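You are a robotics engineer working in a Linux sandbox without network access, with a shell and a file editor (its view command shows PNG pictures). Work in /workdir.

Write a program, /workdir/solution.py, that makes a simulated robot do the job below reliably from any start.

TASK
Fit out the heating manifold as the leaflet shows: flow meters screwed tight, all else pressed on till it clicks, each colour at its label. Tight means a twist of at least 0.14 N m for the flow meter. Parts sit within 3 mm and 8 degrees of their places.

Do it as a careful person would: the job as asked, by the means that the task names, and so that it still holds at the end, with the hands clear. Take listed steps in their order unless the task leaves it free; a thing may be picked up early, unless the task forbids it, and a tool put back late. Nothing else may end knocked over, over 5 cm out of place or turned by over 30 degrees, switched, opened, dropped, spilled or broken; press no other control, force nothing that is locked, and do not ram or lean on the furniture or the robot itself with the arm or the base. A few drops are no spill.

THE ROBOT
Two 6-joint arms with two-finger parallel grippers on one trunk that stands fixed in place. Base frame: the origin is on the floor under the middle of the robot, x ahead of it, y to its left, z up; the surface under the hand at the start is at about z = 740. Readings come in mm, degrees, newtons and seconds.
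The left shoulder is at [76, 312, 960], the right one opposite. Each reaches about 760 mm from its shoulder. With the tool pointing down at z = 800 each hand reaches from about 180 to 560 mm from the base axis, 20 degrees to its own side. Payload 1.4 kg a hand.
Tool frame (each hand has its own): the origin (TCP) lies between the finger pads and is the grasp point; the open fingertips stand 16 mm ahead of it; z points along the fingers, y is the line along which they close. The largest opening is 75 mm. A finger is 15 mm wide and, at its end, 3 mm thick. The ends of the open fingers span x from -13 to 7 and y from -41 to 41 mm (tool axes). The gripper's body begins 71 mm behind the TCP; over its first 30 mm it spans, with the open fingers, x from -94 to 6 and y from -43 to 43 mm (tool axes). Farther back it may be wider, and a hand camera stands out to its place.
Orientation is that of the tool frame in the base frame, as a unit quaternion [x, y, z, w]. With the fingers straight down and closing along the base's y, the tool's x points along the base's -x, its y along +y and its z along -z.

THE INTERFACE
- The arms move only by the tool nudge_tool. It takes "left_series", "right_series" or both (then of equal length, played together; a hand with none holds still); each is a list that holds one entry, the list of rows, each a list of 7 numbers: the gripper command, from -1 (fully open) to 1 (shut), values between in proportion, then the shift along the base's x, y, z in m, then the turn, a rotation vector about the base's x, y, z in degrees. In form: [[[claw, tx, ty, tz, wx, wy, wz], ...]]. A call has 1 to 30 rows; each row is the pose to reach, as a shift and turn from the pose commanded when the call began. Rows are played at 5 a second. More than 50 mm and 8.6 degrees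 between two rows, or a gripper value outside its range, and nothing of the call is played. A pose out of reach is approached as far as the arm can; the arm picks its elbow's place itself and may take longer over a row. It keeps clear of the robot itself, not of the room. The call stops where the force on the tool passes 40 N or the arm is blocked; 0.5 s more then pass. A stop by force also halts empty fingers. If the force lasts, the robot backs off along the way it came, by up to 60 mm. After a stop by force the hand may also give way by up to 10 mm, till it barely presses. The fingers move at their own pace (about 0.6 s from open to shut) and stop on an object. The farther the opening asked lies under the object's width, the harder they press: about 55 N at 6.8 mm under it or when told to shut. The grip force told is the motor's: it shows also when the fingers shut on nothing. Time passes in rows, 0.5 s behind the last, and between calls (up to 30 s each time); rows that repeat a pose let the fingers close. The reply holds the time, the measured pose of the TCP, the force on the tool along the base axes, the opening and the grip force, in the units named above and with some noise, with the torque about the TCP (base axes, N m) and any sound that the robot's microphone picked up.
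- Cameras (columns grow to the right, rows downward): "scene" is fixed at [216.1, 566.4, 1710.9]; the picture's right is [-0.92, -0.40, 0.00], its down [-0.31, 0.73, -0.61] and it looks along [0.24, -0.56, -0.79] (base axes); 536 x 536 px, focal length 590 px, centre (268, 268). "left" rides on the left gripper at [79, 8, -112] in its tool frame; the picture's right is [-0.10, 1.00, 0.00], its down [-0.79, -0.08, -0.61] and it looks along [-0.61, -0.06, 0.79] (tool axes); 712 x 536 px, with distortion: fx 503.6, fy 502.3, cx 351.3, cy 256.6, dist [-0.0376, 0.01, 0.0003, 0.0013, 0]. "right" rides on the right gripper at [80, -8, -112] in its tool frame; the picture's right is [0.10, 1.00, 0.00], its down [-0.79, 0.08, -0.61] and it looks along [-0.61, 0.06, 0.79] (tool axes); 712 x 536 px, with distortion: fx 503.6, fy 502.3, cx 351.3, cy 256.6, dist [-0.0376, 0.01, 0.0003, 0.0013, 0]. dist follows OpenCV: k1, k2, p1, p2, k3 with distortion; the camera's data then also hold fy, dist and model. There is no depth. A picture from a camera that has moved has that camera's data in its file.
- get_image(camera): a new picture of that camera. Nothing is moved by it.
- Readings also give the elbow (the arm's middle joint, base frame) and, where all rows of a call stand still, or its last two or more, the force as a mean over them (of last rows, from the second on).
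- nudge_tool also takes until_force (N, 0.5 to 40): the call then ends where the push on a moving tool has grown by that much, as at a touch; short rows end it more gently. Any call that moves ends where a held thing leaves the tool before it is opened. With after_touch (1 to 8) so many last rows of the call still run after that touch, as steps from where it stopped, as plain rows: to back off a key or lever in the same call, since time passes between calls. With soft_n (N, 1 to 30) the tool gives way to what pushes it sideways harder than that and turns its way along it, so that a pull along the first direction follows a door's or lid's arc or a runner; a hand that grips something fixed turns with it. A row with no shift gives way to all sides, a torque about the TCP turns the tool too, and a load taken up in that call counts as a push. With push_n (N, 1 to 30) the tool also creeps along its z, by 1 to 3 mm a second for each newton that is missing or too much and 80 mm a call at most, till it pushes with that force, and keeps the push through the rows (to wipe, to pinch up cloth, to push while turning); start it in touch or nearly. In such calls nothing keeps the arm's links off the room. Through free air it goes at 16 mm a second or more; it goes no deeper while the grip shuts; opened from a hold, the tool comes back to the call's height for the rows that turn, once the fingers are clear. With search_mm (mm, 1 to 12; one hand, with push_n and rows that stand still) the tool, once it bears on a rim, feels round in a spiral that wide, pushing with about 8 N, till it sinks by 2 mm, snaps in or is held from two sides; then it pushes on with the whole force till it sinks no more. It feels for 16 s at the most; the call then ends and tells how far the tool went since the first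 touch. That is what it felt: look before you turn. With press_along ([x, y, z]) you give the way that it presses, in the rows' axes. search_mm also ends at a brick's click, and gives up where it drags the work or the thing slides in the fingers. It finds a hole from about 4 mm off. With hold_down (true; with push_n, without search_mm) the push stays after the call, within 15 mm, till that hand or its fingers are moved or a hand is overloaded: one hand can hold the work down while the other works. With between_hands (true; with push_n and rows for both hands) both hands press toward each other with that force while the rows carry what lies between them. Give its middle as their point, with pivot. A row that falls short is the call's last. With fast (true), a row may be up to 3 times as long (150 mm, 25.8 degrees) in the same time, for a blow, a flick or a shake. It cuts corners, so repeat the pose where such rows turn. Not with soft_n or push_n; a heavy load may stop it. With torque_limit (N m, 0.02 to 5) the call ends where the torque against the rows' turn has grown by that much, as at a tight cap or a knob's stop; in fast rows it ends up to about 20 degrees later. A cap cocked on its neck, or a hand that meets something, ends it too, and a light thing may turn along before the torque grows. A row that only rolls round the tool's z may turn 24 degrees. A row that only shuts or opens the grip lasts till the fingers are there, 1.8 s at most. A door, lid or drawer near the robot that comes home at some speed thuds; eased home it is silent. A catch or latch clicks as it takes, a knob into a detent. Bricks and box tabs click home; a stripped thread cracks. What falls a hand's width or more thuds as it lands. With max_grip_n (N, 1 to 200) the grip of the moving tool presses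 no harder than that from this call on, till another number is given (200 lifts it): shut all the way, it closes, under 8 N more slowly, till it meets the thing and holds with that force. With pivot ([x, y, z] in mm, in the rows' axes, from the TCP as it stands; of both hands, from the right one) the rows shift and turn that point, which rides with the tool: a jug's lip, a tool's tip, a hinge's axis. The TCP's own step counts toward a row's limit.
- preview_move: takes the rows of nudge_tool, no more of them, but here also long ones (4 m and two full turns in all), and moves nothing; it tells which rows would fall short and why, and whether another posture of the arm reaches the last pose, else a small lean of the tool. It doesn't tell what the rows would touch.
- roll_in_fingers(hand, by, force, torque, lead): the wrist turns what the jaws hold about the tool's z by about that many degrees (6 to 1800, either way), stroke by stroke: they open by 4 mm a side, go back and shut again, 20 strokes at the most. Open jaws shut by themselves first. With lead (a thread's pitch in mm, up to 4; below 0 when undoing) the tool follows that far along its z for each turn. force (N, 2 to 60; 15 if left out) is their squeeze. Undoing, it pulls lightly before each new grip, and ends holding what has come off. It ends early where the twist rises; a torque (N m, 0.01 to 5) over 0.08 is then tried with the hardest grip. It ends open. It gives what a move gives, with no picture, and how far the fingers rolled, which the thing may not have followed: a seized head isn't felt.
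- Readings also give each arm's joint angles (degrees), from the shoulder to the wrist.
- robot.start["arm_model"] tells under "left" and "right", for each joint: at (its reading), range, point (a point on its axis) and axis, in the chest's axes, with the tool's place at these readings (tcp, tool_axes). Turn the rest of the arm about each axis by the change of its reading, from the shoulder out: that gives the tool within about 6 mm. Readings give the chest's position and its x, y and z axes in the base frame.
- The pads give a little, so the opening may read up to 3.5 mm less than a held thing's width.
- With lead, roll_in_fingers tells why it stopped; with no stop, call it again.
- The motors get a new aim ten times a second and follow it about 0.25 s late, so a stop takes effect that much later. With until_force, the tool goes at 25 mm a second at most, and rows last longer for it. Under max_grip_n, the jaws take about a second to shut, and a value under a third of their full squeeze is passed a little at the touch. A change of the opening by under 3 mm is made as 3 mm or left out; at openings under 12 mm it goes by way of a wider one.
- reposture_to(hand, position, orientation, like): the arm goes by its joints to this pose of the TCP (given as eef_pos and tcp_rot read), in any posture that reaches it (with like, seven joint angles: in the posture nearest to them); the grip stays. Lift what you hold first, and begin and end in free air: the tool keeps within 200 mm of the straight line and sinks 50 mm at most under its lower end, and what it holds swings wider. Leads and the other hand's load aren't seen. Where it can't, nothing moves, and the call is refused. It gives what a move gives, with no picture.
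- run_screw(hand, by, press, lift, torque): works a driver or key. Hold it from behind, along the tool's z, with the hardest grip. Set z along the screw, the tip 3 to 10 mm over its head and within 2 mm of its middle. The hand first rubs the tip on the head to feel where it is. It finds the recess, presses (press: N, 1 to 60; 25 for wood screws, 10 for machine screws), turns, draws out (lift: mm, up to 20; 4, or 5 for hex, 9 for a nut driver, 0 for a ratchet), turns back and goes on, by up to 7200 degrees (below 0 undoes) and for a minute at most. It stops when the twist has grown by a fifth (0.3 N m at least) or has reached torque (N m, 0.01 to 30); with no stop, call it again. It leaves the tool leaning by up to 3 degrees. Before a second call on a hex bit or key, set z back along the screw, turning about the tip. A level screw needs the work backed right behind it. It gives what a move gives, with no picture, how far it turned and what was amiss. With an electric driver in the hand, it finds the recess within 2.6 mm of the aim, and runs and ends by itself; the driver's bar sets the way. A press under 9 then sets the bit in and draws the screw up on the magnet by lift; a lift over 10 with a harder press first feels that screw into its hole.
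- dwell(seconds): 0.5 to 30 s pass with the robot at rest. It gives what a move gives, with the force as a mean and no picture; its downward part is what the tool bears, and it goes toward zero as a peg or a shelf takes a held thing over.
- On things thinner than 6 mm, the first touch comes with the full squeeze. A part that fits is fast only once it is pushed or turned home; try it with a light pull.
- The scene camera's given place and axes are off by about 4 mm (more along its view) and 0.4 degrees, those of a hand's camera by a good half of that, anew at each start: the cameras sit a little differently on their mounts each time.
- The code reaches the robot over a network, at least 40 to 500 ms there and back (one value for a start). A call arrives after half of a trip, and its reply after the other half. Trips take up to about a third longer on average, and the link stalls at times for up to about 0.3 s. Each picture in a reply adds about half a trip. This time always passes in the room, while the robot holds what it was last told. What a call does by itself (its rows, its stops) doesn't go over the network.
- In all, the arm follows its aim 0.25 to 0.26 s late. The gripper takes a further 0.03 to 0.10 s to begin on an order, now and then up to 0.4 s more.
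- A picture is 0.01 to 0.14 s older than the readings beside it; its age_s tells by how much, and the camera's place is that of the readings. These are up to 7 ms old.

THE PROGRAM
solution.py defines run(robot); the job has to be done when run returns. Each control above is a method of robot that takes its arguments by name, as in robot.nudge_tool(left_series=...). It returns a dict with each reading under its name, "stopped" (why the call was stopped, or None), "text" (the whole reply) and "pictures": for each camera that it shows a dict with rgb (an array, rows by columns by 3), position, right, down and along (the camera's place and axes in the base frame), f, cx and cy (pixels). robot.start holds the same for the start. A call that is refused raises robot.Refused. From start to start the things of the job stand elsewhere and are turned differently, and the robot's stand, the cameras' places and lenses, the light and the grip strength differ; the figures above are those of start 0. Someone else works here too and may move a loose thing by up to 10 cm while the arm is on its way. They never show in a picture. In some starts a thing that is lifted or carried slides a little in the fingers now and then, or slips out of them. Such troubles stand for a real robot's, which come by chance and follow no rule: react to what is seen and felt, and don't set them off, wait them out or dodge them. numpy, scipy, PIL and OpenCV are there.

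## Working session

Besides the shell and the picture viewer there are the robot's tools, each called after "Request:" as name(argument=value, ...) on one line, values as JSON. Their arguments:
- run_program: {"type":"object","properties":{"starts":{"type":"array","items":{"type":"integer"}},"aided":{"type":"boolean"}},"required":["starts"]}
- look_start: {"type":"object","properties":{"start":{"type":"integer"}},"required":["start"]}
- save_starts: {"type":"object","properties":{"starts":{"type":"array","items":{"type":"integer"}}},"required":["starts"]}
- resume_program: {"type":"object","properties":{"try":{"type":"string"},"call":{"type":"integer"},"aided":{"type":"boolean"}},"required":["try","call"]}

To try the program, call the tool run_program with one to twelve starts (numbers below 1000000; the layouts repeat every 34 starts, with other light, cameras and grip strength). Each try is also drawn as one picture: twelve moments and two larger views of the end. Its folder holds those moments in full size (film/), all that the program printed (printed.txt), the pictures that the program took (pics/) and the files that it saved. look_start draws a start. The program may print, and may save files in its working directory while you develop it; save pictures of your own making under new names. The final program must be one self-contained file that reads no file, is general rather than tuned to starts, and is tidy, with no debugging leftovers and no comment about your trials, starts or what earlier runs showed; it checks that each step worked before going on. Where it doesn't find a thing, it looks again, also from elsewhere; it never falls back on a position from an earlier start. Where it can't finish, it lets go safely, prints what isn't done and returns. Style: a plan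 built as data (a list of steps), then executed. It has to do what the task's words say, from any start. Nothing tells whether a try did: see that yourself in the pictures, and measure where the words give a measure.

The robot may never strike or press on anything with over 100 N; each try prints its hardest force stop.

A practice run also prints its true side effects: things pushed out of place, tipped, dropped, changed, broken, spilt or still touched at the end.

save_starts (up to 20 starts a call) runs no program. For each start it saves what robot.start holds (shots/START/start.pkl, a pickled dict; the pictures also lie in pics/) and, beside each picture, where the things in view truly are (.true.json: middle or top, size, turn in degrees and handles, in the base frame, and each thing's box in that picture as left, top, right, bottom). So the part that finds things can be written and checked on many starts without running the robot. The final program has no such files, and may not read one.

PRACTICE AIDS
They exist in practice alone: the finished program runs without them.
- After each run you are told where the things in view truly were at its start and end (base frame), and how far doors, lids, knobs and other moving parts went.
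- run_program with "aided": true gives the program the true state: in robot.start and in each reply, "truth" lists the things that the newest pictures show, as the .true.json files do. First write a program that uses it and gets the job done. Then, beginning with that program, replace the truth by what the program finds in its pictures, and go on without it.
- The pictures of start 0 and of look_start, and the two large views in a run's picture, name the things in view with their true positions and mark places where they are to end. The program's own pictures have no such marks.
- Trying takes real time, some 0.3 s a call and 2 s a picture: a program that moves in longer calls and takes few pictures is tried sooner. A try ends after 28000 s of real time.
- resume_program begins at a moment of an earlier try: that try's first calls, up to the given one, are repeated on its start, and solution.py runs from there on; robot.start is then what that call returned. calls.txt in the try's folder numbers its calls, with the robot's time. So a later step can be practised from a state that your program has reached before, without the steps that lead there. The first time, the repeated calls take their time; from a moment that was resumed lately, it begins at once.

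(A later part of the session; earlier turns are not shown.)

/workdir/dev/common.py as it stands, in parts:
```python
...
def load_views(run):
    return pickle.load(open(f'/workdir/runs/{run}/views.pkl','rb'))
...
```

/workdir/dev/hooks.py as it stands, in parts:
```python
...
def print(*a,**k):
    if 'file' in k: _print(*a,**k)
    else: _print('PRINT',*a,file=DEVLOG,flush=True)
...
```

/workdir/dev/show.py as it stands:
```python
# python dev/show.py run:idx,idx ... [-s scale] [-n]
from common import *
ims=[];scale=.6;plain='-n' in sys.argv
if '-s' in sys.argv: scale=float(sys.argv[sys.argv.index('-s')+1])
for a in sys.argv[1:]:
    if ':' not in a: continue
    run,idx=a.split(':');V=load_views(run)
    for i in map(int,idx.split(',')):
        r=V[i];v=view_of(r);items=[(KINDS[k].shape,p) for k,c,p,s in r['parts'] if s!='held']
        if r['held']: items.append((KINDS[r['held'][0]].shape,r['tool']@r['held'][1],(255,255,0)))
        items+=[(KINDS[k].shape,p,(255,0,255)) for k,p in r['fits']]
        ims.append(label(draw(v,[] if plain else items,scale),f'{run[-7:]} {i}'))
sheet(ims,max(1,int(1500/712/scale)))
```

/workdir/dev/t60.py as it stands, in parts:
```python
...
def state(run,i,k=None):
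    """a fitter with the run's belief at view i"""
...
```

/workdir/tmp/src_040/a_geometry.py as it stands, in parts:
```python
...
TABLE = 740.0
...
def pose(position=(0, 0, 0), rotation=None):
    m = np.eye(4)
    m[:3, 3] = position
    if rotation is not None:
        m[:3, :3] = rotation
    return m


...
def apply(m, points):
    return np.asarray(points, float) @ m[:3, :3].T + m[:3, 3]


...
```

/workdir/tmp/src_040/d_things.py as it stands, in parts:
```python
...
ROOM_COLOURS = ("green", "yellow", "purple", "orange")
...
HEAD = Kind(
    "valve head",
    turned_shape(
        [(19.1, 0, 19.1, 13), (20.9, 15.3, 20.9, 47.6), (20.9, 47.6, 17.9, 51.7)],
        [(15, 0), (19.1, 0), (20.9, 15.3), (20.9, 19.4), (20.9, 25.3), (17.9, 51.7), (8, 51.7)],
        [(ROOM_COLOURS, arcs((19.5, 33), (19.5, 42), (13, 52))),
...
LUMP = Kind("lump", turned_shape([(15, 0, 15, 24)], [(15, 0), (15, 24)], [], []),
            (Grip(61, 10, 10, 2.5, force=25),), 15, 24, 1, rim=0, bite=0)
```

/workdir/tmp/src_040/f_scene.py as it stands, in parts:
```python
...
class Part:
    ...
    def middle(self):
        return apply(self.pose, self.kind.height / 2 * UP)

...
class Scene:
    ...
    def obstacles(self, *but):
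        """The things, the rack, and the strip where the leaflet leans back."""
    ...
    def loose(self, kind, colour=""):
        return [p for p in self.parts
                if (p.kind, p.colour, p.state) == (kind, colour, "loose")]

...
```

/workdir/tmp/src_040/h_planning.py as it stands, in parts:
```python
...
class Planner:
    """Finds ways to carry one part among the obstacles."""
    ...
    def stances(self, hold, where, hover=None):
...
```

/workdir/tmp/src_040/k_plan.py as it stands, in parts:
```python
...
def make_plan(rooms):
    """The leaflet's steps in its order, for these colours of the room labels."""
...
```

```bash
cd /workdir; cat src/d_things.py
```

```text
# ------------------------------------------------------------ the gripper

# a finger's sections: z in the tool frame, x from, x to, thickness
FINGER = [(17, -5, 6.5, 2.5), (0, -20, 7, 6.5), (-20, -39, 7, 14),
          (-40, -62, 7, 26), (-50, -88, 7, 31), (-64, -88, 7, 31)]
WIDEST = 75.0


def finger_solids(gap):
    return np.array([
        solid([(x, side * (gap / 2 + y), z) for z, x0, x1, thick in pair
               for x in (x0, x1) for y in (0, thick)])
        for side in (1, -1) for pair in zip(FINGER, FINGER[1:])])


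@lru_cache
def hand_cloud(side, gap):
    """Points on the fingers, the gripper's body, the wrist and the camera."""
    sections = np.array(FINGER[::-1], float)
    points = []
    for z in np.r_[17:-42:-4.5, -50, -64]:
        x0, x1, thick = (np.interp(z, sections[:, 0], sections[:, i])
                         for i in (1, 2, 3))
        points += [(x, way * (gap / 2 + y), z) for way in (1, -1)
                   for x in np.linspace(x0, x1, 3 + int((x1 - x0) / 9))
                   for y in (0, thick)]
    body = grid(np.linspace(-94, 6, 8), np.linspace(-43, 43, 9), (-71, -92))
    wrist = np.vstack([ring(32, z, 12) for z in range(-105, -210, -25)] + [
        ring(radius, z, 28)[6:23] for radius in (56, 76, 96) for z in (-132, -190)])
    mount = np.array([87.5, 9 if side == "left" else -9, -123])
    camera = mount + grid(*[(-13, 0, 13)] * 3) @ spin(1, 38)
    stalk = line((-10, 0, -119), mount + 4 * UP, 10)[:, :3]
    return np.vstack([points, body, wrist + (-44, 0, 0), camera, stalk])


# ------------------------------------------------------------ the manifold

# The world's origin lies under the manifold, midway between its four circuits.
FLOW_X, RETURN_X = -50.0, 50.0
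FLOW_TOP, RETURN_TOP = 815.5, 851.0         # the rims of the sockets
CIRCUITS = (82.5, 27.5, -27.5, -82.5)
FEET = (110.0, -110.0)
STEM_Y, GAUGE_Y, VENT_Y = 202.5, 142.5, -137.5
BARS = {"red": (FLOW_X, FLOW_TOP), "blue": (RETURN_X, RETURN_TOP)}
ROOM_COLOURS = ("green", "yellow", "purple", "orange")


def label_corners(x, top, y, width, height):
    return np.array([(x - 18.6, y + a * width / 2, top - 31 + b * height / 2)
                     for a, b in ((1, 1), (-1, 1), (-1, -1), (1, -1))])


def label_spots(corners):
    """Points on a label, clear of its lettering."""
    middle = corners.mean(0)
    return middle + 0.8 * (loop(corners, 9)[:, :3] - middle)


ROOM_LABELS = [label_corners(RETURN_X, RETURN_TOP, y, 44.2, 22.2)
               for y in CIRCUITS]


def manifold_shape(rooms):
    """rooms holds the colours that each circuit's label may have."""
    edges = [loop(corners, 4) for corners in ROOM_LABELS]
    marks = list(zip(rooms, map(label_spots, ROOM_LABELS)))
    solids = [block((-95, 95), (y - 11, y + 11), (TABLE, TABLE + 4.5)) for y in FEET]
    for colour, (x, top) in BARS.items():
        corners = label_corners(x, top, GAUGE_Y, 46.2, 16.4)
        edges.append(loop(corners, 4))
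        marks.append(((colour,), label_spots(corners)))
        marks.append((("brass",), line((x, -150, top - 13), (x, 160, top - 13), 25)[:, :3]))
        sockets = [(GAUGE_Y, 10, 5.6), (VENT_Y, 13, 8.8)]
        sockets += [(y, 13.3, 9.4) if x == FLOW_X else (y, 14.5, 0) for y in CIRCUITS]
        for y, outer, inner in sockets:
            rim = top if inner else top - 1.5
            edges += [circle(r, rim, x, y, 4) for r in (outer, inner) if r]
            solids.append(placed(frustum(outer, top - 14, outer, rim - 0.3), pose((x, y, 0))))
        edges.append(circle(10.5, top - 10.5, x, STEM_Y, 4))
        solids += [block((x - 11, x + 11), (y - 11, y + 11), (TABLE, top - 49)) for y in FEET]
        solids += [
            block((x - 18, x + 18), (-172, 175), (top - 49, top - 14)),
            block((x - 15, x + 15), (175, 250), (top - 47, top - 15)),
            block((x - 3, x + 3), (STEM_Y - 5, STEM_Y + 5), (top - 15, top + 1.5))]
    return Shape(np.vstack(edges), [], np.array(solids), marks, piece=(100, 55, 1000))


# --------------------------------------------------------------- the parts

RACK_TOP = TABLE + 18.5
RACK_SIDE = 230.0           # the rack is looked for beyond this y


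@dataclass(frozen=True)
class Grip:
    """Where the pads take a part."""
    width: float
    height: float           # of the pads' grasp point over the part's foot
    pad: float              # that point's z in the tool frame
    lowest: float           # the fingertips stay this high over the foot
    turns: tuple = ()       # the tool's yaws on the part, where not any will do
    worth: float = 0.0      # below 0 for a grip that is second best
    skews: tuple = ()       # from how far off such a yaw the pads turn it straight
    force: float = 200.0    # the most that they may squeeze
    dip: float = 0.0        # how much lower they feel for the table before they shut


@dataclass(eq=False)
class Kind:
    """One kind of part.  Its frame has the origin at its foot and z up."""
    name: str
    shape: Shape
    grips: tuple
    radius: float
    height: float
    support: float          # the least support that a true sighting has
    rim: float              # how high over its seat it can first catch
    bite: float             # how high over its seat it rests once it is in
    sink: float = 1.0       # how far it has to get past its rim to count as in
    spigot: float = 0.0     # how much of it is sunk when it stands in the rack
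    showing: float = 0.5    # how much of its first mark has to show
    colours: tuple = ()     # what it comes in, as shown by its first mark
    symmetry: float = 0.0   # the least turn that looks alike; 0 if it is round
    tilts: tuple = ()       # how it can come to lie when it falls
    props: tuple = ()       # how it can come to lean on the rack's edge
    spares: tuple = ()      # further grips, for righting it

    @cached_property
    def cloud(self):
        return self.shape.outline(np.array([0, 1e4, 0]))[::4, :3]

    def resting(self, tilt):
        """Its pose when it rests on a plane with its middle over the origin."""
        axes = spin(1, tilt)
        lowest = (self.shape.outline(np.array([0, 1e4, 0]))[:, :3] @ axes[2]).min()
        return pose((-axes[0, 2] * self.height / 2, 0, -lowest * (tilt > 0)), axes)


def turned_shape(cones, circles, marks, flanks):
    return Shape(np.vstack([circle(*c) for c in circles]), cones,
                 np.array([frustum(*c) for c in cones]), marks, flanks)


def handle_shape():
    hub = [(-7.32, -9.25), (7.32, -9.25), (7.32, 9.25), (-7.32, 9.25)]
    wing = [(9.25, 2.2), (27.3, 6.15), (27.3, 21.3), (20.1, 23.2), (9.25, 16.4)]
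    faces = [[(x, y, z) for x, y in hub] for z in (0, 17.3)]
    edges = [loop(face) for face in faces] + [line(a, b) for a, b in zip(*faces)]
    solids = [solid(faces[0] + faces[1])]
    for side in (1, -1):
        faces = [[(x, side * y, z) for y, z in wing] for x in (-2.92, 2.92)]
        edges += [line(a, b) for face in faces for a, b in zip(face, face[1:])]
        edges += [line(faces[0][n], faces[1][n]) for n in (1, 2, 3)]
        solids.append(solid(faces[0] + faces[1]))
    spots = np.r_[grid((-5, 5), (-7, 7), (2, 15)), grid(0, (-25, -17, 17, 25), (9, 18))]
    marks = [(tuple(BARS), spots)]
    return Shape(np.vstack(edges), [], np.array(solids), marks, marks)


SPIGOT_MARK = (("brass",), arcs((5.2, 3), (5.2, 7)))
METER = Kind(
    "flow meter",
    turned_shape(
        [(7.05, 0, 7.05, 11.5), (12.77, 11.5, 12.77, 27.3), (7.95, 27.3, 7.95, 58.3)],
        [(7.05, 0), (12.67, 11.7), (7.95, 27.5)],
        [(("black",), arcs((11.5, 16), (11.5, 23), (10.5, 27))),
         (("pink",), ring(3, 52, 6))],
        [(("black",), arcs((11, 16), (11, 23))), SPIGOT_MARK,
         (("metal", "pink"), arcs((6, 38), (6, 50)))]),
    (Grip(25, 21, 9, 15),), 12.7, 60, 0.42, rim=11, bite=5, sink=2.3, spigot=11.5,
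    tilts=(99,), props=(132,), spares=(Grip(15.8, 40, 12, 30, worth=-2, force=30),))
COLLAR = Kind(
    "lock collar",
    turned_shape(
        [(17, 0.3, 17, 21.2)], [(14, 0.3), (17, 0.3), (17, 21.2), (8.5, 21.2)],
        [(("red",), np.r_[ring(13.5, 21, 10), arcs((15.5, 5))])],
        [(("red",), arcs((15.5, 4), (15.5, 17)))]),
    (Grip(33, 13, 8, 3), Grip(33, 17, 12, 3, worth=-4)), 17, 21, 0.55, rim=33, bite=2, sink=4,
    tilts=(90, 180), spares=(Grip(33, 6, 12, 0, worth=-2),))
HEAD = Kind(
    "valve head",
    turned_shape(
        [(19.1, 0, 19.1, 13), (20.9, 15.3, 20.9, 47.6), (20.9, 47.6, 17.9, 51.7)],
        [(15, 0), (19.1, 0), (20.9, 15.3), (20.9, 19.4), (20.9, 25.3), (17.9, 51.7), (8, 51.7)],
        [(ROOM_COLOURS, arcs((19.5, 33), (19.5, 42), (13, 52))),
         (("white",), ring(4, 52, 6))],
        [(ROOM_COLOURS, arcs((19.5, 30), (19.5, 43))), (("metal",), arcs((18, 4), (18, 10))),
         (("metal",), arcs((20.5, 22.3)))]),
    (Grip(41.5, 38, 5, 20), Grip(41.5, 42, 9, 20)), 21, 52, 0.4, rim=13, bite=6,
    colours=ROOM_COLOURS, tilts=(90, 180), spares=(Grip(41.5, 26, 10, 10, worth=-2),))
GAUGE = Kind(
    "thermometer",
    turned_shape(
        [(4.5, 0, 4.5, 11.8), (20, 11.8, 20, 23.8)],
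        [(4.5, 0), (20, 11.8), (20, 23.8), (17.1, 25)],
        [(tuple(BARS), np.r_[arcs((19.5, 19)), ring(18.6, 23.8, 10)]),
         (("white",), ring(10, 25, 10))],
        [(tuple(BARS), arcs((19.5, 15), (19.5, 20))), (("white",), ring(10, 25, 10)),
         (tuple(BARS), ring(15, 11.8, 10))]),
    (Grip(39.5, 20, 10, 13),), 20, 25, 0.55, rim=11.5, bite=6, spigot=11.8,
    showing=0.3, colours=tuple(BARS), symmetry=360, tilts=(37, 90, 180),
    spares=(Grip(39.5, 15, 13, 0, worth=-2),))
HANDLE = Kind(
    "wing handle", handle_shape(),
    (Grip(14.5, 11, 10, 2.5, (90, -90), skews=(-22, -11, 11, 22)),
     Grip(55, 17, 9, 4, (0, 180), worth=-8)),
    28, 24, 0.45, rim=12.3, bite=3, sink=3.3, showing=0.8, colours=tuple(BARS), symmetry=180,
    tilts=(90, 180), spares=(Grip(55, 19, 15, 4, (0, 180), worth=-2, dip=6),
                             Grip(55, 9, 15, 0, (0, 180), worth=-2, dip=6)))
VENT = Kind(
    "air vent",
    turned_shape(
        [(7, 0, 7, 11.7), (15.9, 11.7, 15.9, 45.2), (15.9, 45.2, 12.9, 49.2),
         (4.8, 49.2, 4.8, 56.4)],
        [(7, 0), (15.9, 11.7), (12.9, 49.2), (4.8, 49.2), (4.8, 56.4)],
        [(("grey",), np.r_[ring(10.5, 49, 10), arcs((14.5, 38))]),
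         (("black",), ring(2, 54, 5))],
        [(("metal", "tan"), arcs((14, 19), (14, 29), (14, 39))), SPIGOT_MARK,
         (("black",), arcs((3, 54)))]),
    (Grip(31.5, 33, 4, 14), Grip(31.5, 39, 9, 14)), 16, 57, 0.42, rim=11.5, bite=6,
    spigot=11.7, tilts=(90,))
# Any part, however it lies, as the wide open fingers can pinch it.
LUMP = Kind("lump", turned_shape([(15, 0, 15, 24)], [(15, 0), (15, 24)], [], []),
            (Grip(61, 10, 10, 2.5, force=25),), 15, 24, 1, rim=0, bite=0)
```

```bash
cd /workdir; grep -v '^\(at\|shut\|turn\|over\|landed\|pushed\|slid\|DEV\)' runs/040_start284/dev.txt | tail -40 | cut -c1-230; ls runs/040_start284/film
```

```text
[733] CARRY press on the orange valve head at circuit 4 orange valve head [ -54.0 -292.0  742.0] t0 r g42/42 lean 30 -8>45 w -8.8 to [ 50.0 -82.5] t0
[736] pick 100 orange valve head [-0.2 -0.7 -0.3  0.0  0.0  0.0] 1.01 
[738] pick 101 orange valve head [0.2 0.4 0.2 0.0 0.0 0.0] 1.18 
[741] at [-2.3  0.3 -0.8 -0.0  0.1  0.1] F [-1.7 -0.4  0.5] T [0 2 5] gap 55.4 grip 0.0 t 1650.3
[742] shut [-2.6 -0.7 -0.7  0.1  0.1 -0.1] F [-2.1  0.5  0.8] T [8 2 3] gap 40.8 grip 59.6 t 1652.0
[744] held 102 [ 0.4 -0.5 -0.8 -0.1  0.4 -0.0] 0.75 203 tilt 0.84 
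[746]    >> heard: thud / stopped in row 11 (right hand): the held thing left the tool; the commanded pose is now the measured one
PRINT Trying to press on the orange valve head at circuit 4: the right arm was stopped: stopped in row 11 (right hand): the held thing left the tool; the commanded pose is now the measured one.
[747] TROUBLE press on the orange valve head at circuit 4 the right arm was stopped: stopped in row 11 (right hand): the held thing left the tool; the commanded pose is now the measured one
[754] CARRY press on the orange valve head at circuit 4 None
[757] CARRY LUMP None
PRINT Trying to press on the orange valve head at circuit 4: no hand can get at the part.
[757] TROUBLE press on the orange valve head at circuit 4 no hand can get at the part
[757] CARRY press on the orange valve head at circuit 4 None
[760] CARRY LUMP None
PRINT Trying to press on the orange valve head at circuit 4: no hand can get at the part.
[760] TROUBLE press on the orange valve head at circuit 4 no hand can get at the part
[760] CARRY press on the orange valve head at circuit 4 None
[763] CARRY LUMP None
PRINT Trying to press on the orange valve head at circuit 4: no hand can get at the part.
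[763] TROUBLE press on the orange valve head at circuit 4 no hand can get at the part
[763] CARRY press on the orange valve head at circuit 4 None
[766] CARRY LUMP None
PRINT Trying to press on the orange valve head at circuit 4: no hand can get at the part.
[766] TROUBLE press on the orange valve head at circuit 4 no hand can get at the part
[766] CARRY press on the orange valve head at circuit 4 None
[769] CARRY LUMP None
PRINT Trying to press on the orange valve head at circuit 4: no hand can get at the part.
[769] TROUBLE press on the orange valve head at circuit 4 no hand can get at the part
[769] CARRY press on the orange valve head at circuit 4 None
[772] CARRY LUMP None
PRINT Trying to press on the orange valve head at circuit 4: no hand can get at the part.
[772] TROUBLE press on the orange valve head at circuit 4 no hand can get at the part
[772] CARRY press on the orange valve head at circuit 4 None
[775] CARRY LUMP None
PRINT Trying to press on the orange valve head at circuit 4: no hand can get at the part.
[775] TROUBLE press on the orange valve head at circuit 4 no hand can get at the part
PRINT Stopped: gave up trying to press on the orange valve head at circuit 4.
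PRINT Not done: press on the orange valve head at circuit 4; press on the blue thermometer at the return bar; press on the red thermometer at the flow bar; press on the blue wing handle at the return bar; press on the red wing han
[777] real time 2725.7 cpu 220.42
00_0s.png
01_54s.png
02_100s.png
03_168s.png
04_283s.png
05_402s.png
06_622s.png
07_811s.png
08_1001s.png
09_1234s.png
10_1453s.png
11_1789s.png
```

View /workdir/runs/040_start284/film.png

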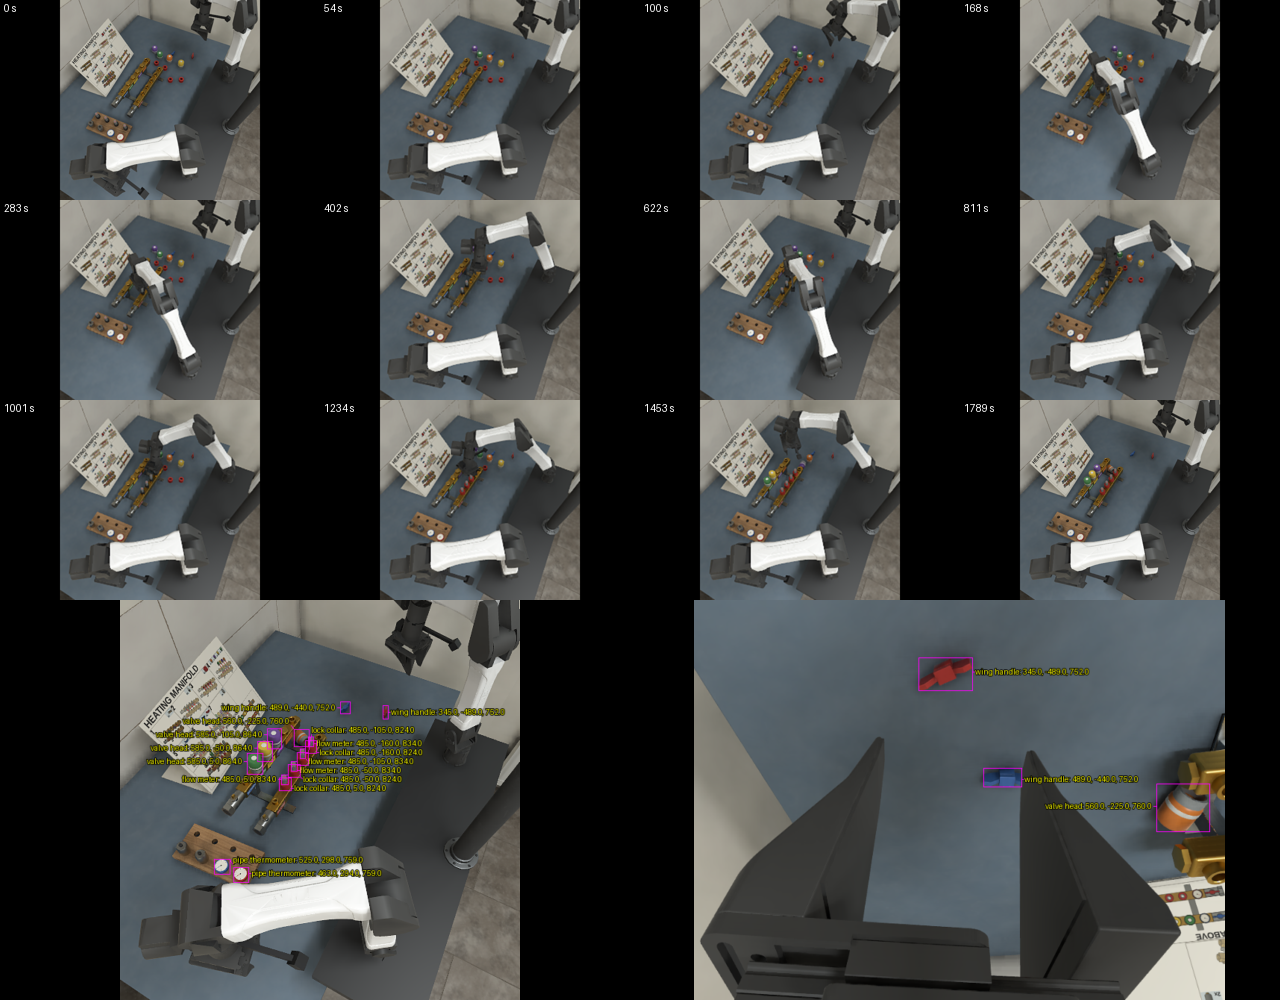

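```bash
cd /workdir/dev; cat t62.py; cat t63.py; cat testplan.py | head -70
```

```text
from common import *
import re
np.set_printoptions(precision=0,suppress=True)
for f in sorted(glob.glob('/workdir/runs/03[0-9]_start*/plays.pkl'))+sorted(glob.glob('/workdir/runs/04[0-9]_start*/plays.pkl')):
    run=f.split('/')[3];P=pickle.load(open(f,'rb'));D=[p for p in P if p['stop'] and 'left the tool' in p['stop']]
    if not D or run[:3] in ('032','033','034') or run[:3]<(sys.argv[1:] or ['030'])[0]: continue
    if not os.path.exists(f.replace('plays','views')): continue
    V=load_views(run)
    for p in D:
        v=[v for v in V if v['side']==p['side'] and v['call']<=p['call']][-1];pp=[q for q in P if q['side']==p['side'] and q['call']<v['call']][-1]
        ch=Chain(p['side']);base=v['tool']@inverse(ch.tool(pp['links']));T=lambda l:(base@ch.tool(l))[:3,3]
        h=v['held'] and v['held'][0];nxt=[w for w in V if w['call']>p['call']]
        old=[q for k,c,q,s in v['parts'] if s=='loose'];land=None
        for w in nxt[:70]:
            new=[(q,k) for k,c,q,s in w['parts'] if s=='loose' and k==h and all(np.linalg.norm(q[:2,3]-o[:2,3])>15 for o in old)]
            if new: land=apply(new[0][0],(0,0,KINDS[h].height/2));tl=tilt_of(new[0][0]);break
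        path=p['path'];end=T(path[-1]) if len(path) else None
        print(run[:3],run[9:],p['call'],p['side'][0],h,p['who'],re.search(r'row \d+',p['stop'])[0],len(p['aims']),'from',T(p['links0']),'at',T(p['links']),'to',end,'land',land,land is not None and (round(tl),round(np.linalg.norm((land-T(p['links']))[:2]))))
# reach map for a standing part
from testplan import *
from multiprocessing import Pool
kind=KINDS[sys.argv[1]];w=fitter(0)
w.scene.parts=[Part(METER,'',pose((FLOW_X,y,FLOW_TOP-11.5)),'fast') for y in CIRCUITS]
def one(a):
    x,y=a;p=Part(kind,'',pose((x,y,TABLE)));ob=w.scene.obstacles()
    if clearance(ob,apply(p.pose,kind.cloud))<0: return '#'
    for g in (0,4):
      for back in (False,True):
        pl=Planner(w.arms[1:],p,ob+(0,0,0,g),(),back);S=sorted((s for h in pl.holds for s in pl.stances(h,p.pose)),key=lambda s:-s.promise)
        for s in S:
            if s.worth>-99: return s.way[:2].replace('st','.').replace('sw','s').replace('dr','d')+'b'*back+str(g)*(g>0)
    return 'X'
xs=range(-90,131,20);ys=(-140,-150,-160,-170,-180,-190)
print('      '+''.join(f'{x:4d}' for x in xs))
with Pool(2) as P:
  for y in ys: print(f'{y:5d} '+''.join(f'{c:>4}' for c in P.map(one,[(x,y) for x in xs],1)),flush=True)
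from common import *
from t3 import truth_world
import time
say=lambda *a:None
_h=open('/workdir/dev/hooks.py').read();exec(_h[_h.index('def show(c)'):_h.index('def rel')])
class Fake:
    def __init__(s,k): s.start=pickle.load(open(f'/workdir/shots/{k}/start.pkl','rb'))
def fitter(k):
    w=Fitter(Fake(k));sc=w.scene
    for a in w.arms: a.calibration.root=pose(a.chain.root-(534.6,-77.3-90*(k==31),0))
    cols={HEAD:list(ROOM_COLOURS),GAUGE:['red','blue'],HANDLE:['red','blue']}
    T=sorted(truth_world(k),key=lambda t:t[1][0]);rng=np.random.default_rng(k);rng.shuffle(cols[HEAD])
    for kind,c,yaw in T: sc.parts.append(Part(kind,cols[kind].pop(0) if kind in cols else '',upright((*c[:2],RACK_TOP-kind.spigot if kind.spigot else TABLE),yaw)))
    sc.outline_rack();return w
def world(k): w=fitter(k);return w.arms,w.scene
def put(arm,links):
    arm.q=arm.aim=links-arm.calibration.errors(links,np.zeros(6))
def dry(w,st,log):
    sc=w.scene
    for n in range(7):
        t=time.time()
        L=sc.loose(st.kind,st.colour)
        if not L: return
        c=w.choose(L,st.seat)
        if c is None:
            p=L[0];lump=Part(LUMP,'',pose((*p.middle[:2],max(TABLE,apply(p.pose,p.kind.cloud)[:,2].min()))))
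            c=next(filter(None,(Planner(w.arms,lump,sc.obstacles(p)+(0,0,0,g)).to_table(0,None,-np.inf) for g in (0,2,4))),None)
            if c is None: log('  NOWAY',st,p.middle.round());sc.parts.remove(p);return
            log('  LUMP',show(c),f'{time.time()-t:.0f}s');p.pose=c.place.where@inverse(lump.pose)@p.pose;continue
        p=c.part;b=c.place.where;arm=c.pick.hold.arm;bad=''
        put(arm,Arm.PARKED);arm.opening=arm.gap=c.pick.hold.grip.width+14
        try:
            R=route(arm,c.pick.before(60),sc.obstacles());m=room(arm,map(arm.tool_at,R),sc.obstacles());arm.held=p;p.state='held';arm.in_hand=inverse(c.place.tool)@b;arm.opening=0;arm.gap=c.pick.hold.grip.width;put(arm,arm.links_for(c.pick.lifted(35)))
            R=route(arm,arm.tool_for(raised(b,st.kind.rim+30 if b is st.seat else 20)),sc.obstacles());m=min(m,room(arm,map(arm.tool_at,R),sc.obstacles()))
            if m<3: bad=f'TIGHT {m:.0f}'
        except Trouble as e: bad=f'ROUTE {e} {arm.held}'
        log('  ',show(c),f'{time.time()-t:.0f}s',bad)
        arm.held=None;p.state='loose';p.pose=b
        if b is st.seat: p.state='fast';return
    log('  LOOP',st);p.pose,p.state=st.seat,'fast'
if __name__=='__main__':
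  for k in map(int,sys.argv[1:]):
    w=fitter(k);print('layout',k)
    for st in make_plan(ROOM_COLOURS): dry(w,st,lambda *a:print(k,*a,flush=True))
```

```bash
cd /workdir/dev; for r in 034 035 036 037 040; do OMP_NUM_THREADS=1 timeout 100 python t62.py $r 2>&1 | cut -c1-200; done
```

```text
035 256 412 r flow meter follow row 10 19 from [-181.   65.  810.] at [-107.  -59.  926.] to [-50. -83. 878.] land [-172.  -88.  750.] (100, 71)
035 256 504 r flow meter follow row 1 31 from [-202.  -35.  793.] at [-212.  -29.  873.] to [-183.  -39.  807.] land [-280.   -6.  752.] (99, 71)
036 263 284 r None twist row 7 7 from [-50.  29. 837.] at [-39.  35. 838.] to [-52.  27. 837.] land None False
036 270 641 r valve head follow row 10 31 from [-232. -251.  825.] at [-142. -187.  917.] to [ 46.  24. 930.] land None False
037 270 603 r None follow row 5 23 from [-242.  -80.  777.] at [-232.  -69.  852.] to [ -25. -171.  948.] land None False
037 277 729 r valve head follow row 9 27 from [-188.   69.  826.] at [-148.   68.  941.] to [ 47. -30. 931.] land None False
037 280 521 r lock collar follow row 5 23 from [ -28. -260.  796.] at [ -26. -260.  874.] to [-51.  26. 899.] land [  15. -249.  749.] (0, 42)
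037 280 825 r wing handle follow row 28 37 from [-136. -401.  798.] at [-224.   67.  789.] to [-224.   67.  783.] land [-312.   76.  751.] (180, 89)
039 270 327 r lock collar follow row 18 30 from [  -5. -205.  809.] at [-223.  -85.  779.] to [-223.  -87.  780.] land [-224.  -95.  751.] (0, 10)
040 284 648 r valve head follow row 12 20 from [  79. -323.  822.] at [  87. -217.  940.] to [ 46. -31. 931.] land [ -34. -216.  762.] (90, 121)
040 284 745 r valve head follow row 11 22 from [ -60. -291.  824.] at [  14. -193.  945.] to [ 48. -84. 932.] land [  25. -147.  761.] (90, 47)
040 286 494 r lock collar follow row 11 19 from [ -13. -235.  797.] at [ -11. -119.  929.] to [-50.  27. 898.] land [   2. -179.  750.] (0, 62)
040 286 839 l None follow row 6 7 from [-152.   71.  767.] at [-150.   70.  803.] to [-152.   72.  801.] land None False
040 286 957 r air vent follow row 5 20 from [-190.   70.  822.] at [-150.   60.  888.] to [  49. -139.  930.] land [-140.   89.  757.] (87, 31)
040 287 912 l air vent follow row 14 22 from [  7. 381. 816.] at [-82. 159. 911.] to [-185.   69.  798.] land [-211.  207.  755.] (87, 138)
040 289 759 l None follow row 7 7 from [-90. 376. 778.] at [-88. 375. 814.] to [-89. 377. 814.] land None False
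040 292 792 l None follow row 6 7 from [-182.   77.  767.] at [-182.   77.  802.] to [-183.   77.  801.] land None False
035 256 412 r flow meter follow row 10 19 from [-181.   65.  810.] at [-107.  -59.  926.] to [-50. -83. 878.] land [-172.  -88.  750.] (100, 71)
035 256 504 r flow meter follow row 1 31 from [-202.  -35.  793.] at [-212.  -29.  873.] to [-183.  -39.  807.] land [-280.   -6.  752.] (99, 71)
036 263 284 r None twist row 7 7 from [-50.  29. 837.] at [-39.  35. 838.] to [-52.  27. 837.] land None False
036 270 641 r valve head follow row 10 31 from [-232. -251.  825.] at [-142. -187.  917.] to [ 46.  24. 930.] land None False
037 270 603 r None follow row 5 23 from [-242.  -80.  777.] at [-232.  -69.  852.] to [ -25. -171.  948.] land None False
037 277 729 r valve head follow row 9 27 from [-188.   69.  826.] at [-148.   68.  941.] to [ 47. -30. 931.] land None False
037 280 521 r lock collar follow row 5 23 from [ -28. -260.  796.] at [ -26. -260.  874.] to [-51.  26. 899.] land [  15. -249.  749.] (0, 42)
037 280 825 r wing handle follow row 28 37 from [-136. -401.  798.] at [-224.   67.  789.] to [-224.   67.  783.] land [-312.   76.  751.] (180, 89)
039 270 327 r lock collar follow row 18 30 from [  -5. -205.  809.] at [-223.  -85.  779.] to [-223.  -87.  780.] land [-224.  -95.  751.] (0, 10)
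040 284 648 r valve head follow row 12 20 from [  79. -323.  822.] at [  87. -217.  940.] to [ 46. -31. 931.] land [ -34. -216.  762.] (90, 121)
040 284 745 r valve head follow row 11 22 from [ -60. -291.  824.] at [  14. -193.  945.] to [ 48. -84. 932.] land [  25. -147.  761.] (90, 47)
040 286 494 r lock collar follow row 11 19 from [ -13. -235.  797.] at [ -11. -119.  929.] to [-50.  27. 898.] land [   2. -179.  750.] (0, 62)
040 286 839 l None follow row 6 7 from [-152.   71.  767.] at [-150.   70.  803.] to [-152.   72.  801.] land None False
040 286 957 r air vent follow row 5 20 from [-190.   70.  822.] at [-150.   60.  888.] to [  49. -139.  930.] land [-140.   89.  757.] (87, 31)
040 287 912 l air vent follow row 14 22 from [  7. 381. 816.] at [-82. 159. 911.] to [-185.   69.  798.] land [-211.  207.  755.] (87, 138)
040 289 759 l None follow row 7 7 from [-90. 376. 778.] at [-88. 375. 814.] to [-89. 377. 814.] land None False
040 292 792 l None follow row 6 7 from [-182.   77.  767.] at [-182.   77.  802.] to [-183.   77.  801.] land None False
036 263 284 r None twist row 7 7 from [-50.  29. 837.] at [-39.  35. 838.] to [-52.  27. 837.] land None False
036 270 641 r valve head follow row 10 31 from [-232. -251.  825.] at [-142. -187.  917.] to [ 46.  24. 930.] land None False
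037 270 603 r None follow row 5 23 from [-242.  -80.  777.] at [-232.  -69.  852.] to [ -25. -171.  948.] land None False
037 277 729 r valve head follow row 9 27 from [-188.   69.  826.] at [-148.   68.  941.] to [ 47. -30. 931.] land None False
037 280 521 r lock collar follow row 5 23 from [ -28. -260.  796.] at [ -26. -260.  874.] to [-51.  26. 899.] land [  15. -249.  749.] (0, 42)
037 280 825 r wing handle follow row 28 37 from [-136. -401.  798.] at [-224.   67.  789.] to [-224.   67.  783.] land [-312.   76.  751.] (180, 89)
039 270 327 r lock collar follow row 18 30 from [  -5. -205.  809.] at [-223.  -85.  779.] to [-223.  -87.  780.] land [-224.  -95.  751.] (0, 10)
040 284 648 r valve head follow row 12 20 from [  79. -323.  822.] at [  87. -217.  940.] to [ 46. -31. 931.] land [ -34. -216.  762.] (90, 121)
040 284 745 r valve head follow row 11 22 from [ -60. -291.  824.] at [  14. -193.  945.] to [ 48. -84. 932.] land [  25. -147.  761.] (90, 47)
040 286 494 r lock collar follow row 11 19 from [ -13. -235.  797.] at [ -11. -119.  929.] to [-50.  27. 898.] land [   2. -179.  750.] (0, 62)
040 286 839 l None follow row 6 7 from [-152.   71.  767.] at [-150.   70.  803.] to [-152.   72.  801.] land None False
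040 286 957 r air vent follow row 5 20 from [-190.   70.  822.] at [-150.   60.  888.] to [  49. -139.  930.] land [-140.   89.  757.] (87, 31)
040 287 912 l air vent follow row 14 22 from [  7. 381. 816.] at [-82. 159. 911.] to [-185.   69.  798.] land [-211.  207.  755.] (87, 138)
040 289 759 l None follow row 7 7 from [-90. 376. 778.] at [-88. 375. 814.] to [-89. 377. 814.] land None False
040 292 792 l None follow row 6 7 from [-182.   77.  767.] at [-182.   77.  802.] to [-183.   77.  801.] land None False
037 270 603 r None follow row 5 23 from [-242.  -80.  777.] at [-232.  -69.  852.] to [ -25. -171.  948.] land None False
037 277 729 r valve head follow row 9 27 from [-188.   69.  826.] at [-148.   68.  941.] to [ 47. -30. 931.] land None False
037 280 521 r lock collar follow row 5 23 from [ -28. -260.  796.] at [ -26. -260.  874.] to [-51.  26. 899.] land [  15. -249.  749.] (0, 42)
037 280 825 r wing handle follow row 28 37 from [-136. -401.  798.] at [-224.   67.  789.] to [-224.   67.  783.] land [-312.   76.  751.] (180, 89)
039 270 327 r lock collar follow row 18 30 from [  -5. -205.  809.] at [-223.  -85.  779.] to [-223.  -87.  780.] land [-224.  -95.  751.] (0, 10)
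040 284 648 r valve head follow row 12 20 from [  79. -323.  822.] at [  87. -217.  940.] to [ 46. -31. 931.] land [ -34. -216.  762.] (90, 121)
040 284 745 r valve head follow row 11 22 from [ -60. -291.  824.] at [  14. -193.  945.] to [ 48. -84. 932.] land [  25. -147.  761.] (90, 47)
040 286 494 r lock collar follow row 11 19 from [ -13. -235.  797.] at [ -11. -119.  929.] to [-50.  27. 898.] land [   2. -179.  750.] (0, 62)
040 286 839 l None follow row 6 7 from [-152.   71.  767.] at [-150.   70.  803.] to [-152.   72.  801.] land None False
040 286 957 r air vent follow row 5 20 from [-190.   70.  822.] at [-150.   60.  888.] to [  49. -139.  930.] land [-140.   89.  757.] (87, 31)
040 287 912 l air vent follow row 14 22 from [  7. 381. 816.] at [-82. 159. 911.] to [-185.   69.  798.] land [-211.  207.  755.] (87, 138)
040 289 759 l None follow row 7 7 from [-90. 376. 778.] at [-88. 375. 814.] to [-89. 377. 814.] land None False
040 292 792 l None follow row 6 7 from [-182.   77.  767.] at [-182.   77.  802.] to [-183.   77.  801.] land None False
040 284 648 r valve head follow row 12 20 from [  79. -323.  822.] at [  87. -217.  940.] to [ 46. -31. 931.] land [ -34. -216.  762.] (90, 121)
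040 284 745 r valve head follow row 11 22 from [ -60. -291.  824.] at [  14. -193.  945.] to [ 48. -84. 932.] land [  25. -147.  761.] (90, 47)
040 286 494 r lock collar follow row 11 19 from [ -13. -235.  797.] at [ -11. -119.  929.] to [-50.  27. 898.] land [   2. -179.  750.] (0, 62)
040 286 839 l None follow row 6 7 from [-152.   71.  767.] at [-150.   70.  803.] to [-152.   72.  801.] land None False
040 286 957 r air vent follow row 5 20 from [-190.   70.  822.] at [-150.   60.  888.] to [  49. -139.  930.] land [-140.   89.  757.] (87, 31)
040 287 912 l air vent follow row 14 22 from [  7. 381. 816.] at [-82. 159. 911.] to [-185.   69.  798.] land [-211.  207.  755.] (87, 138)
040 289 759 l None follow row 7 7 from [-90. 376. 778.] at [-88. 375. 814.] to [-89. 377. 814.] land None False
040 292 792 l None follow row 6 7 from [-182.   77.  767.] at [-182.   77.  802.] to [-183.   77.  801.] land None False
```

```bash
cd /workdir/dev; cat > t64.py <<'EOF'
from t60 import *
run='040_start284';V=load_views(run);print(len(V))
w=state(run,len(V)-1);plan=make_plan(ROOM_COLOURS);st=plan[11]
p=w.scene.loose(HEAD)[0];print(p,p.middle,p.pose[:3,2],p.tilt)
for g in (0,2,4,6,8):
    pl=Planner(w.arms,p,w.scene.obstacles(p)+(0,0,0,g),(),True)
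    S=[s for h in pl.holds for s in pl.stances(h,p.pose)]
    G=[s for s in S if s.worth>-99]
    print(g,len(S),len(G),[(s.hold.arm.side[0],s.hold.lean,s.turn,s.hold.grip.height,s.way,round(s.worth)) for s in sorted(G,key=lambda s:-s.worth)[:4]])
    lump=Part(LUMP,'',pose((*p.middle[:2],TABLE)))
    pl=Planner(w.arms,lump,w.scene.obstacles(p)+(0,0,0,g),(),True)
    S=[s for h in pl.holds for s in pl.stances(h,lump.pose)]
    G=[s for s in S if s.worth>-99]
    print(' lump',g,len(S),len(G),[(s.hold.arm.side[0],s.hold.lean,s.turn,s.way,round(s.worth)) for s in sorted(G,key=lambda s:-s.worth)[:4]])
EOF
OMP_NUM_THREADS=1 timeout 550 python t64.py; cat ../src/g_arm.py
```

```text
112
left base [-518.23   73.50   -0.29] [-0.08 -0.33  0.28] [-518.23   73.50   -0.29]
right base [-523.20   79.58   -1.27] [ 0.04 -0.26  0.81] [-523.20   79.58   -1.27]


# ------------------------------------------------------------------ an arm

class Arm:
    """Drives one soft arm by its true joint angles, the "links"."""

    # The aim has to lead each joint by this many degrees to make it move,
    # and by more for each N m of weight that the joint bears.
    FRICTION = np.array([0.27, 0.35, 0.4, 0.65, 0.58, 0.52])
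    LOAD_FRICTION = np.array([0, 0.1, 0.1, 0.3, 0.1, 0])
    SAG = np.array([0, 0, -0.25, 0, 0, 0])     # what is left to make up for at rest
    TRIMMERS = [1, 3, 4]    # the shoulder and two of the wrist do the fine work
    PARKED = np.array([-36.0, 5, 94, 78, 90, -20])

    def __init__(self, robot, side):
        self.robot, self.side = robot, side
        self.chain = Chain(side)
        self.calibration = Calibration(self.chain)
        self.friction, self.sag = np.ones(6), self.SAG
        self.opening = WIDEST
        self.held = self.in_hand = None     # a part, and its pose in the tool
        self.grip = None
        self.sounds = ""
        self.read(robot.start)
        self.aim = self.q

    def read(self, reply):
        """Takes over a reply's readings; the TCP's sharpens the joints'."""
        q = np.delete(np.array(reply[f"{self.side}_joint angles"], float), 2)
        slopes = self.chain.jacobian(q)[:3]
        miss = reply[f"{self.side}_eef_pos"] - self.chain.tool(q)[:3, 3]
        self.q = q + slopes.T @ np.linalg.solve(slopes @ slopes.T + 8 * np.eye(3), miss)
        self.gap = float(reply[f"{self.side}_finger_gap"])
        self.reply = reply

    @property
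    def links(self):
        return self.q + self.calibration.errors(self.q, self.q - self.aim)

    @property
    def tool(self):
        return self.tool_at(self.links)

    def tool_at(self, links):
        return self.calibration.base @ self.chain.tool(links)

    def links_for(self, tool):
        return self.chain.joints(inverse(self.calibration.base) @ tool)

    def reach(self, tool):
        """The links for a pose that the arm has to get to."""
        links = self.links_for(tool)
        if links is None:
            raise Trouble(f"the {self.side} arm cannot reach that far")
        return links

    def reaches(self, tool):
        links = self.links_for(tool)
        return links is not None and self.chain.body_room(links) > 0

    def swung(self, tool, by):
        """The pose that the shoulder alone lifts the tool to, that much higher."""
        links = self.links_for(tool)
        if links is None:
            return raised(tool, by)
        links[1] += by / self.slopes(links)[2, 1]
        return self.tool_at(links)

    def ray(self, point):
        """The line from the shoulder to a point, as seen from above."""
        return (point - apply(self.calibration.base, self.chain.root))[:2]

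    def bearing(self, point):
        x, y = self.ray(point)
        return np.degrees(np.arctan2(y, x))

    def slopes(self, links, point=(0, 0, 0)):
        turn = np.kron(np.eye(2), self.calibration.base[:3, :3])
        return turn @ self.chain.jacobian(links, point)

    def lag_under(self, links, load, point):
        """How far the joints yield to a force and a torque on the tool."""
        load = np.r_[load, np.zeros(6 - len(load))]
        torques = self.slopes(links, point).T @ (load * np.repeat([0.18 / np.pi, 1], 3))
        return torques / Chain.STIFFNESS

    def aim_for(self, links, way=0, load=(), point=(0, 0, 0)):
        """The aim that brings the joints there, as they move that way and
        the point of the tool bears that load."""
        lag = self.lag_under(links, load, point) if len(load) else np.zeros(6)
        q = links - self.calibration.values[:6]
        q = links - self.calibration.errors(q, lag)
        return q - lag + self.sag + self.drag(q) * way

    def drag(self, q):
        bearing = self.LOAD_FRICTION * abs(self.chain.weight_torques(q))
        return self.friction * (self.FRICTION + bearing)

    def learn_sag(self, more):
        self.sag = np.clip(self.sag + more, self.SAG - 0.7, self.SAG + 0.7)

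    def play(self, aims, **options):
        """Plays joint aims as rows; tells why the robot stopped, if it did."""
        rows, last = [], self.aim
        for aim in np.clip(aims, Chain.LOW + 1, Chain.HIGH - 1):
            step = step_between(self.chain.tool(last), self.chain.tool(aim))
            count = int(max(np.linalg.norm(step[:3]) / 36, np.linalg.norm(step[3:]) / 7,
                            abs(aim - last).max() / 7)) + 1
            rows += list(np.linspace(last, aim, count + 1)[1:])
            last = aim
        self.sounds = ""
        claw = 1 - 2 * self.opening / WIDEST
        for first in range(0, len(rows), 30):
            start, batch = self.chain.tool(self.aim), rows[first:first + 30]
            steps = [step_between(start, self.chain.tool(aim)) for aim in batch]
            series = [[[claw, *(s[:3] / 1000), *s[3:]] for s in steps]]
            self.read(self.robot.nudge_tool(**{f"{self.side}_series": series}, **options))
            self.sounds += self.reply["text"].lower()
            self.aim, stopped = batch[-1], self.reply["stopped"]
            if stopped or "out of reach" in self.sounds:
                self.anchor()
                return stopped or "out of reach"
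        return None

    def anchor(self):
        """Makes the pose that the arm has the commanded one, which the rows count
        from.  A stop or the edge of the arm's reach shifts that pose unseen."""
        self.aim, tool = self.q, self.chain.tool(self.q)
        with suppress(self.robot.Refused):
            self.read(self.robot.reposture_to(
                hand=self.side, position=tool[:3, 3].tolist(),
                orientation=Rotation.from_matrix(tool[:3, :3]).as_quat().tolist(),
                like=list(self.reply[f"{self.side}_joint angles"])))

    def aims_along(self, path, loads=None, point=(0, 0, 0)):
        ways = np.clip(np.diff([self.links, *path], axis=0) / 0.08, -1, 1)
        loads = [()] * len(path) if loads is None else loads
        return [self.aim_for(*row, point) for row in zip(path, ways, loads)]

    def follow(self, path, rest=2):
        """Moves through free air, and learns the joints' friction from it."""
        trail = np.array([self.links, *path])
        aims = self.aims_along(path)
        stopped = self.play(aims + aims[-1:] * rest)
        if stopped:
            raise Trouble(f"the {self.side} arm was stopped: {stopped}")
        way = np.sign(trail[-1] - trail[-2])
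        sliding = (abs(trail[-1] - trail[-2]) > 0.1) & (way * (trail[-1] - trail[-4:][0]) > 0.8)
        miss = np.clip(trail[-1] - self.links, -1, 1) * sliding
        self.learn_sag(0.2 * miss)
        self.friction = np.clip(self.friction + 0.15 * miss * way, 0.7, 1.3)

    def slide(self, tool, pitch=12.0):
        """Moves along a straight line, as far as the arm reaches."""
        start = self.tool
        step = step_between(start, tool)
        count = int(max(np.linalg.norm(step[:3]), 3 * np.linalg.norm(step[3:])) / pitch) + 1
        path = (self.links_for(moved(start, step * (n + 1) / count)) for n in range(count))
        path = list(itertools.takewhile(lambda links: links is not None, path))
        if path:
            self.follow(path)

    def trim(self, point, target):
        """The move of the trimming joints that brings the tool's point to the
        target, and how far each of them carries it."""
        slopes = self.slopes(self.links, point)[:3]
        move = np.zeros(6)
        move[self.TRIMMERS] = np.linalg.solve(slopes[:, self.TRIMMERS],
                                              target - apply(self.tool, point))
        return move, abs(move) * np.linalg.norm(slopes, axis=0)

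    def settle(self, point, target, within):
        """Trims the wrist till the shoulder alone would bring the point to the
        target.  A wobble that dies away frees the joints of their friction."""
        for _ in range(5):
            move, far = self.trim(point, target)
            off = far > (0, np.inf, 0, within, within, 0)
            if not off.any():
                return
            goal, drag = self.links + move * off, self.drag(self.q)
            aim = np.where(off, self.aim_for(goal), self.aim)
            swings = np.linspace(drag + 1.2, 0.4 * drag, 16) * off
            if self.play([aim + (-1)**n * swing for n, swing in enumerate(swings)] + [aim]):
                raise Trouble(f"the {self.side} arm was stopped")
            self.learn_sag(0.5 * (goal - self.links) * off)

    def lower(self, point, target):
        """Lowers the point towards the target by the shoulder alone."""
        shoulder = np.arange(6) == 1
        move = self.trim(point, target)[0] * shoulder
        path = self.links + move * np.array([0, 0.2, 0.4, 0.6, 0.8, 1, 1])[:, None]
        self.play([np.where(shoulder, self.aim_for(links, np.sign(move)), self.aim)
                   for links in path])

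    def close_in(self, point, target, within):
        """Brings the point to a target that lies just under it."""
        self.settle(point, target, within)
        for _ in range(2):
            if abs(apply(self.tool, point)[2] - target[2]) > within:
                self.lower(point, target)

    def push(self, tool, point, force):
        """Presses the point down with that force, and eases off again."""
        links = self.reach(tool)
        shares = (0.25, 0.4, 0.55, 0.7, 0.85, 1, 1, 1, 0.7, 0.4, 0.1, 0)
        return self.play([self.aim_for(links, 0, share * force * UP, point)
                          for share in shares])

    def twist(self, path, point):
        """Turns along the path, bearing down a little; tells the twist felt."""
        aims = self.aims_along(path, [2 * UP] * len(path), point)
        if self.play(aims + aims[-1:]):
            raise Trouble(f"the {self.side} arm was stopped")
        return self.reply[f"{self.side}_ft_torque"][2]

    def relax(self):
        self.play([self.aim_for(self.links)] * 2)

    def set_fingers(self, opening, **options):
        self.opening = min(opening, WIDEST)
        self.play([self.aim] * 2, **options)

    def grips(self, width):
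        return -4.5 < self.gap - width < 2.5

    @property
    def part_pose(self):
        return self.tool @ self.in_hand

    def tool_for(self, where):
        """The tool's pose that has the held part there."""
        return where @ inverse(self.in_hand)

    def cloud(self):
        points = hand_cloud(self.side, round(max(self.opening, self.gap)))
        if self.held:
            points = np.vstack([points, apply(self.in_hand, self.held.kind.cloud)])
        return points

    def look(self):
        picture = self.robot.get_image(camera=self.side)["pictures"][self.side]
        told = pose(picture["position"],
                    np.c_[picture["right"], picture["down"], picture["along"]])
        self.sight = (self.q, self.calibration.terms(self.q, self.q - self.aim),
                      inverse(self.chain.tool(self.q)) @ told)
        return View(picture, self.calibration.camera(*self.sight)[0],
                    placed(finger_solids(self.gap), self.tool))Traceback (most recent call last):
  File "/workdir/dev/t64.py", line 4, in <module>
    p=w.scene.loose(HEAD)[0];print(p,p.middle,p.pose[:3,2],p.tilt)
      ~~~~~~~~~~~~~~~~~~~^^^
IndexError: list index out of range
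```

```bash
cd /workdir/dev; cat > t65.py <<'EOF'
from t60 import *
run='040_start284';V=load_views(run)
for i in range(102,len(V)):
    print(i,V[i]['side'],V[i]['call'],[(k,c,apply(p,(0,0,26)).round(),p[:3,2].round(2),s) for k,c,p,s in V[i]['parts'] if c=='orange'])
EOF
OMP_NUM_THREADS=1 timeout 550 python t65.py; python show.py 040_start284:104,105,106,107 -s 0.8
```

```text
102 right 744 [('valve head', 'orange', array([ -54.00, -292.00,  768.00]), array([0.00, 0.00, 1.00]), 'held')]
103 right 751 []
104 right 754 [('valve head', 'orange', array([  25.00, -147.00,  761.00]), array([ 0.94, -0.34,  0.00]), 'loose')]
105 right 757 [('valve head', 'orange', array([  24.00, -146.00,  762.00]), array([ 0.94, -0.34,  0.00]), 'loose')]
106 right 760 [('valve head', 'orange', array([  24.00, -146.00,  763.00]), array([ 0.94, -0.35, -0.02]), 'loose')]
107 right 763 [('valve head', 'orange', array([  24.00, -146.00,  762.00]), array([ 0.94, -0.34,  0.00]), 'loose')]
108 right 766 [('valve head', 'orange', array([  24.00, -146.00,  762.00]), array([ 0.94, -0.34,  0.00]), 'loose')]
109 right 769 [('valve head', 'orange', array([  24.00, -146.00,  762.00]), array([ 0.94, -0.34, -0.02]), 'loose')]
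110 right 772 [('valve head', 'orange', array([  24.00, -146.00,  762.00]), array([ 0.94, -0.34,  0.00]), 'loose')]
111 right 775 [('valve head', 'orange', array([  24.00, -145.00,  762.00]), array([ 0.94, -0.33,  0.00]), 'loose')]
```

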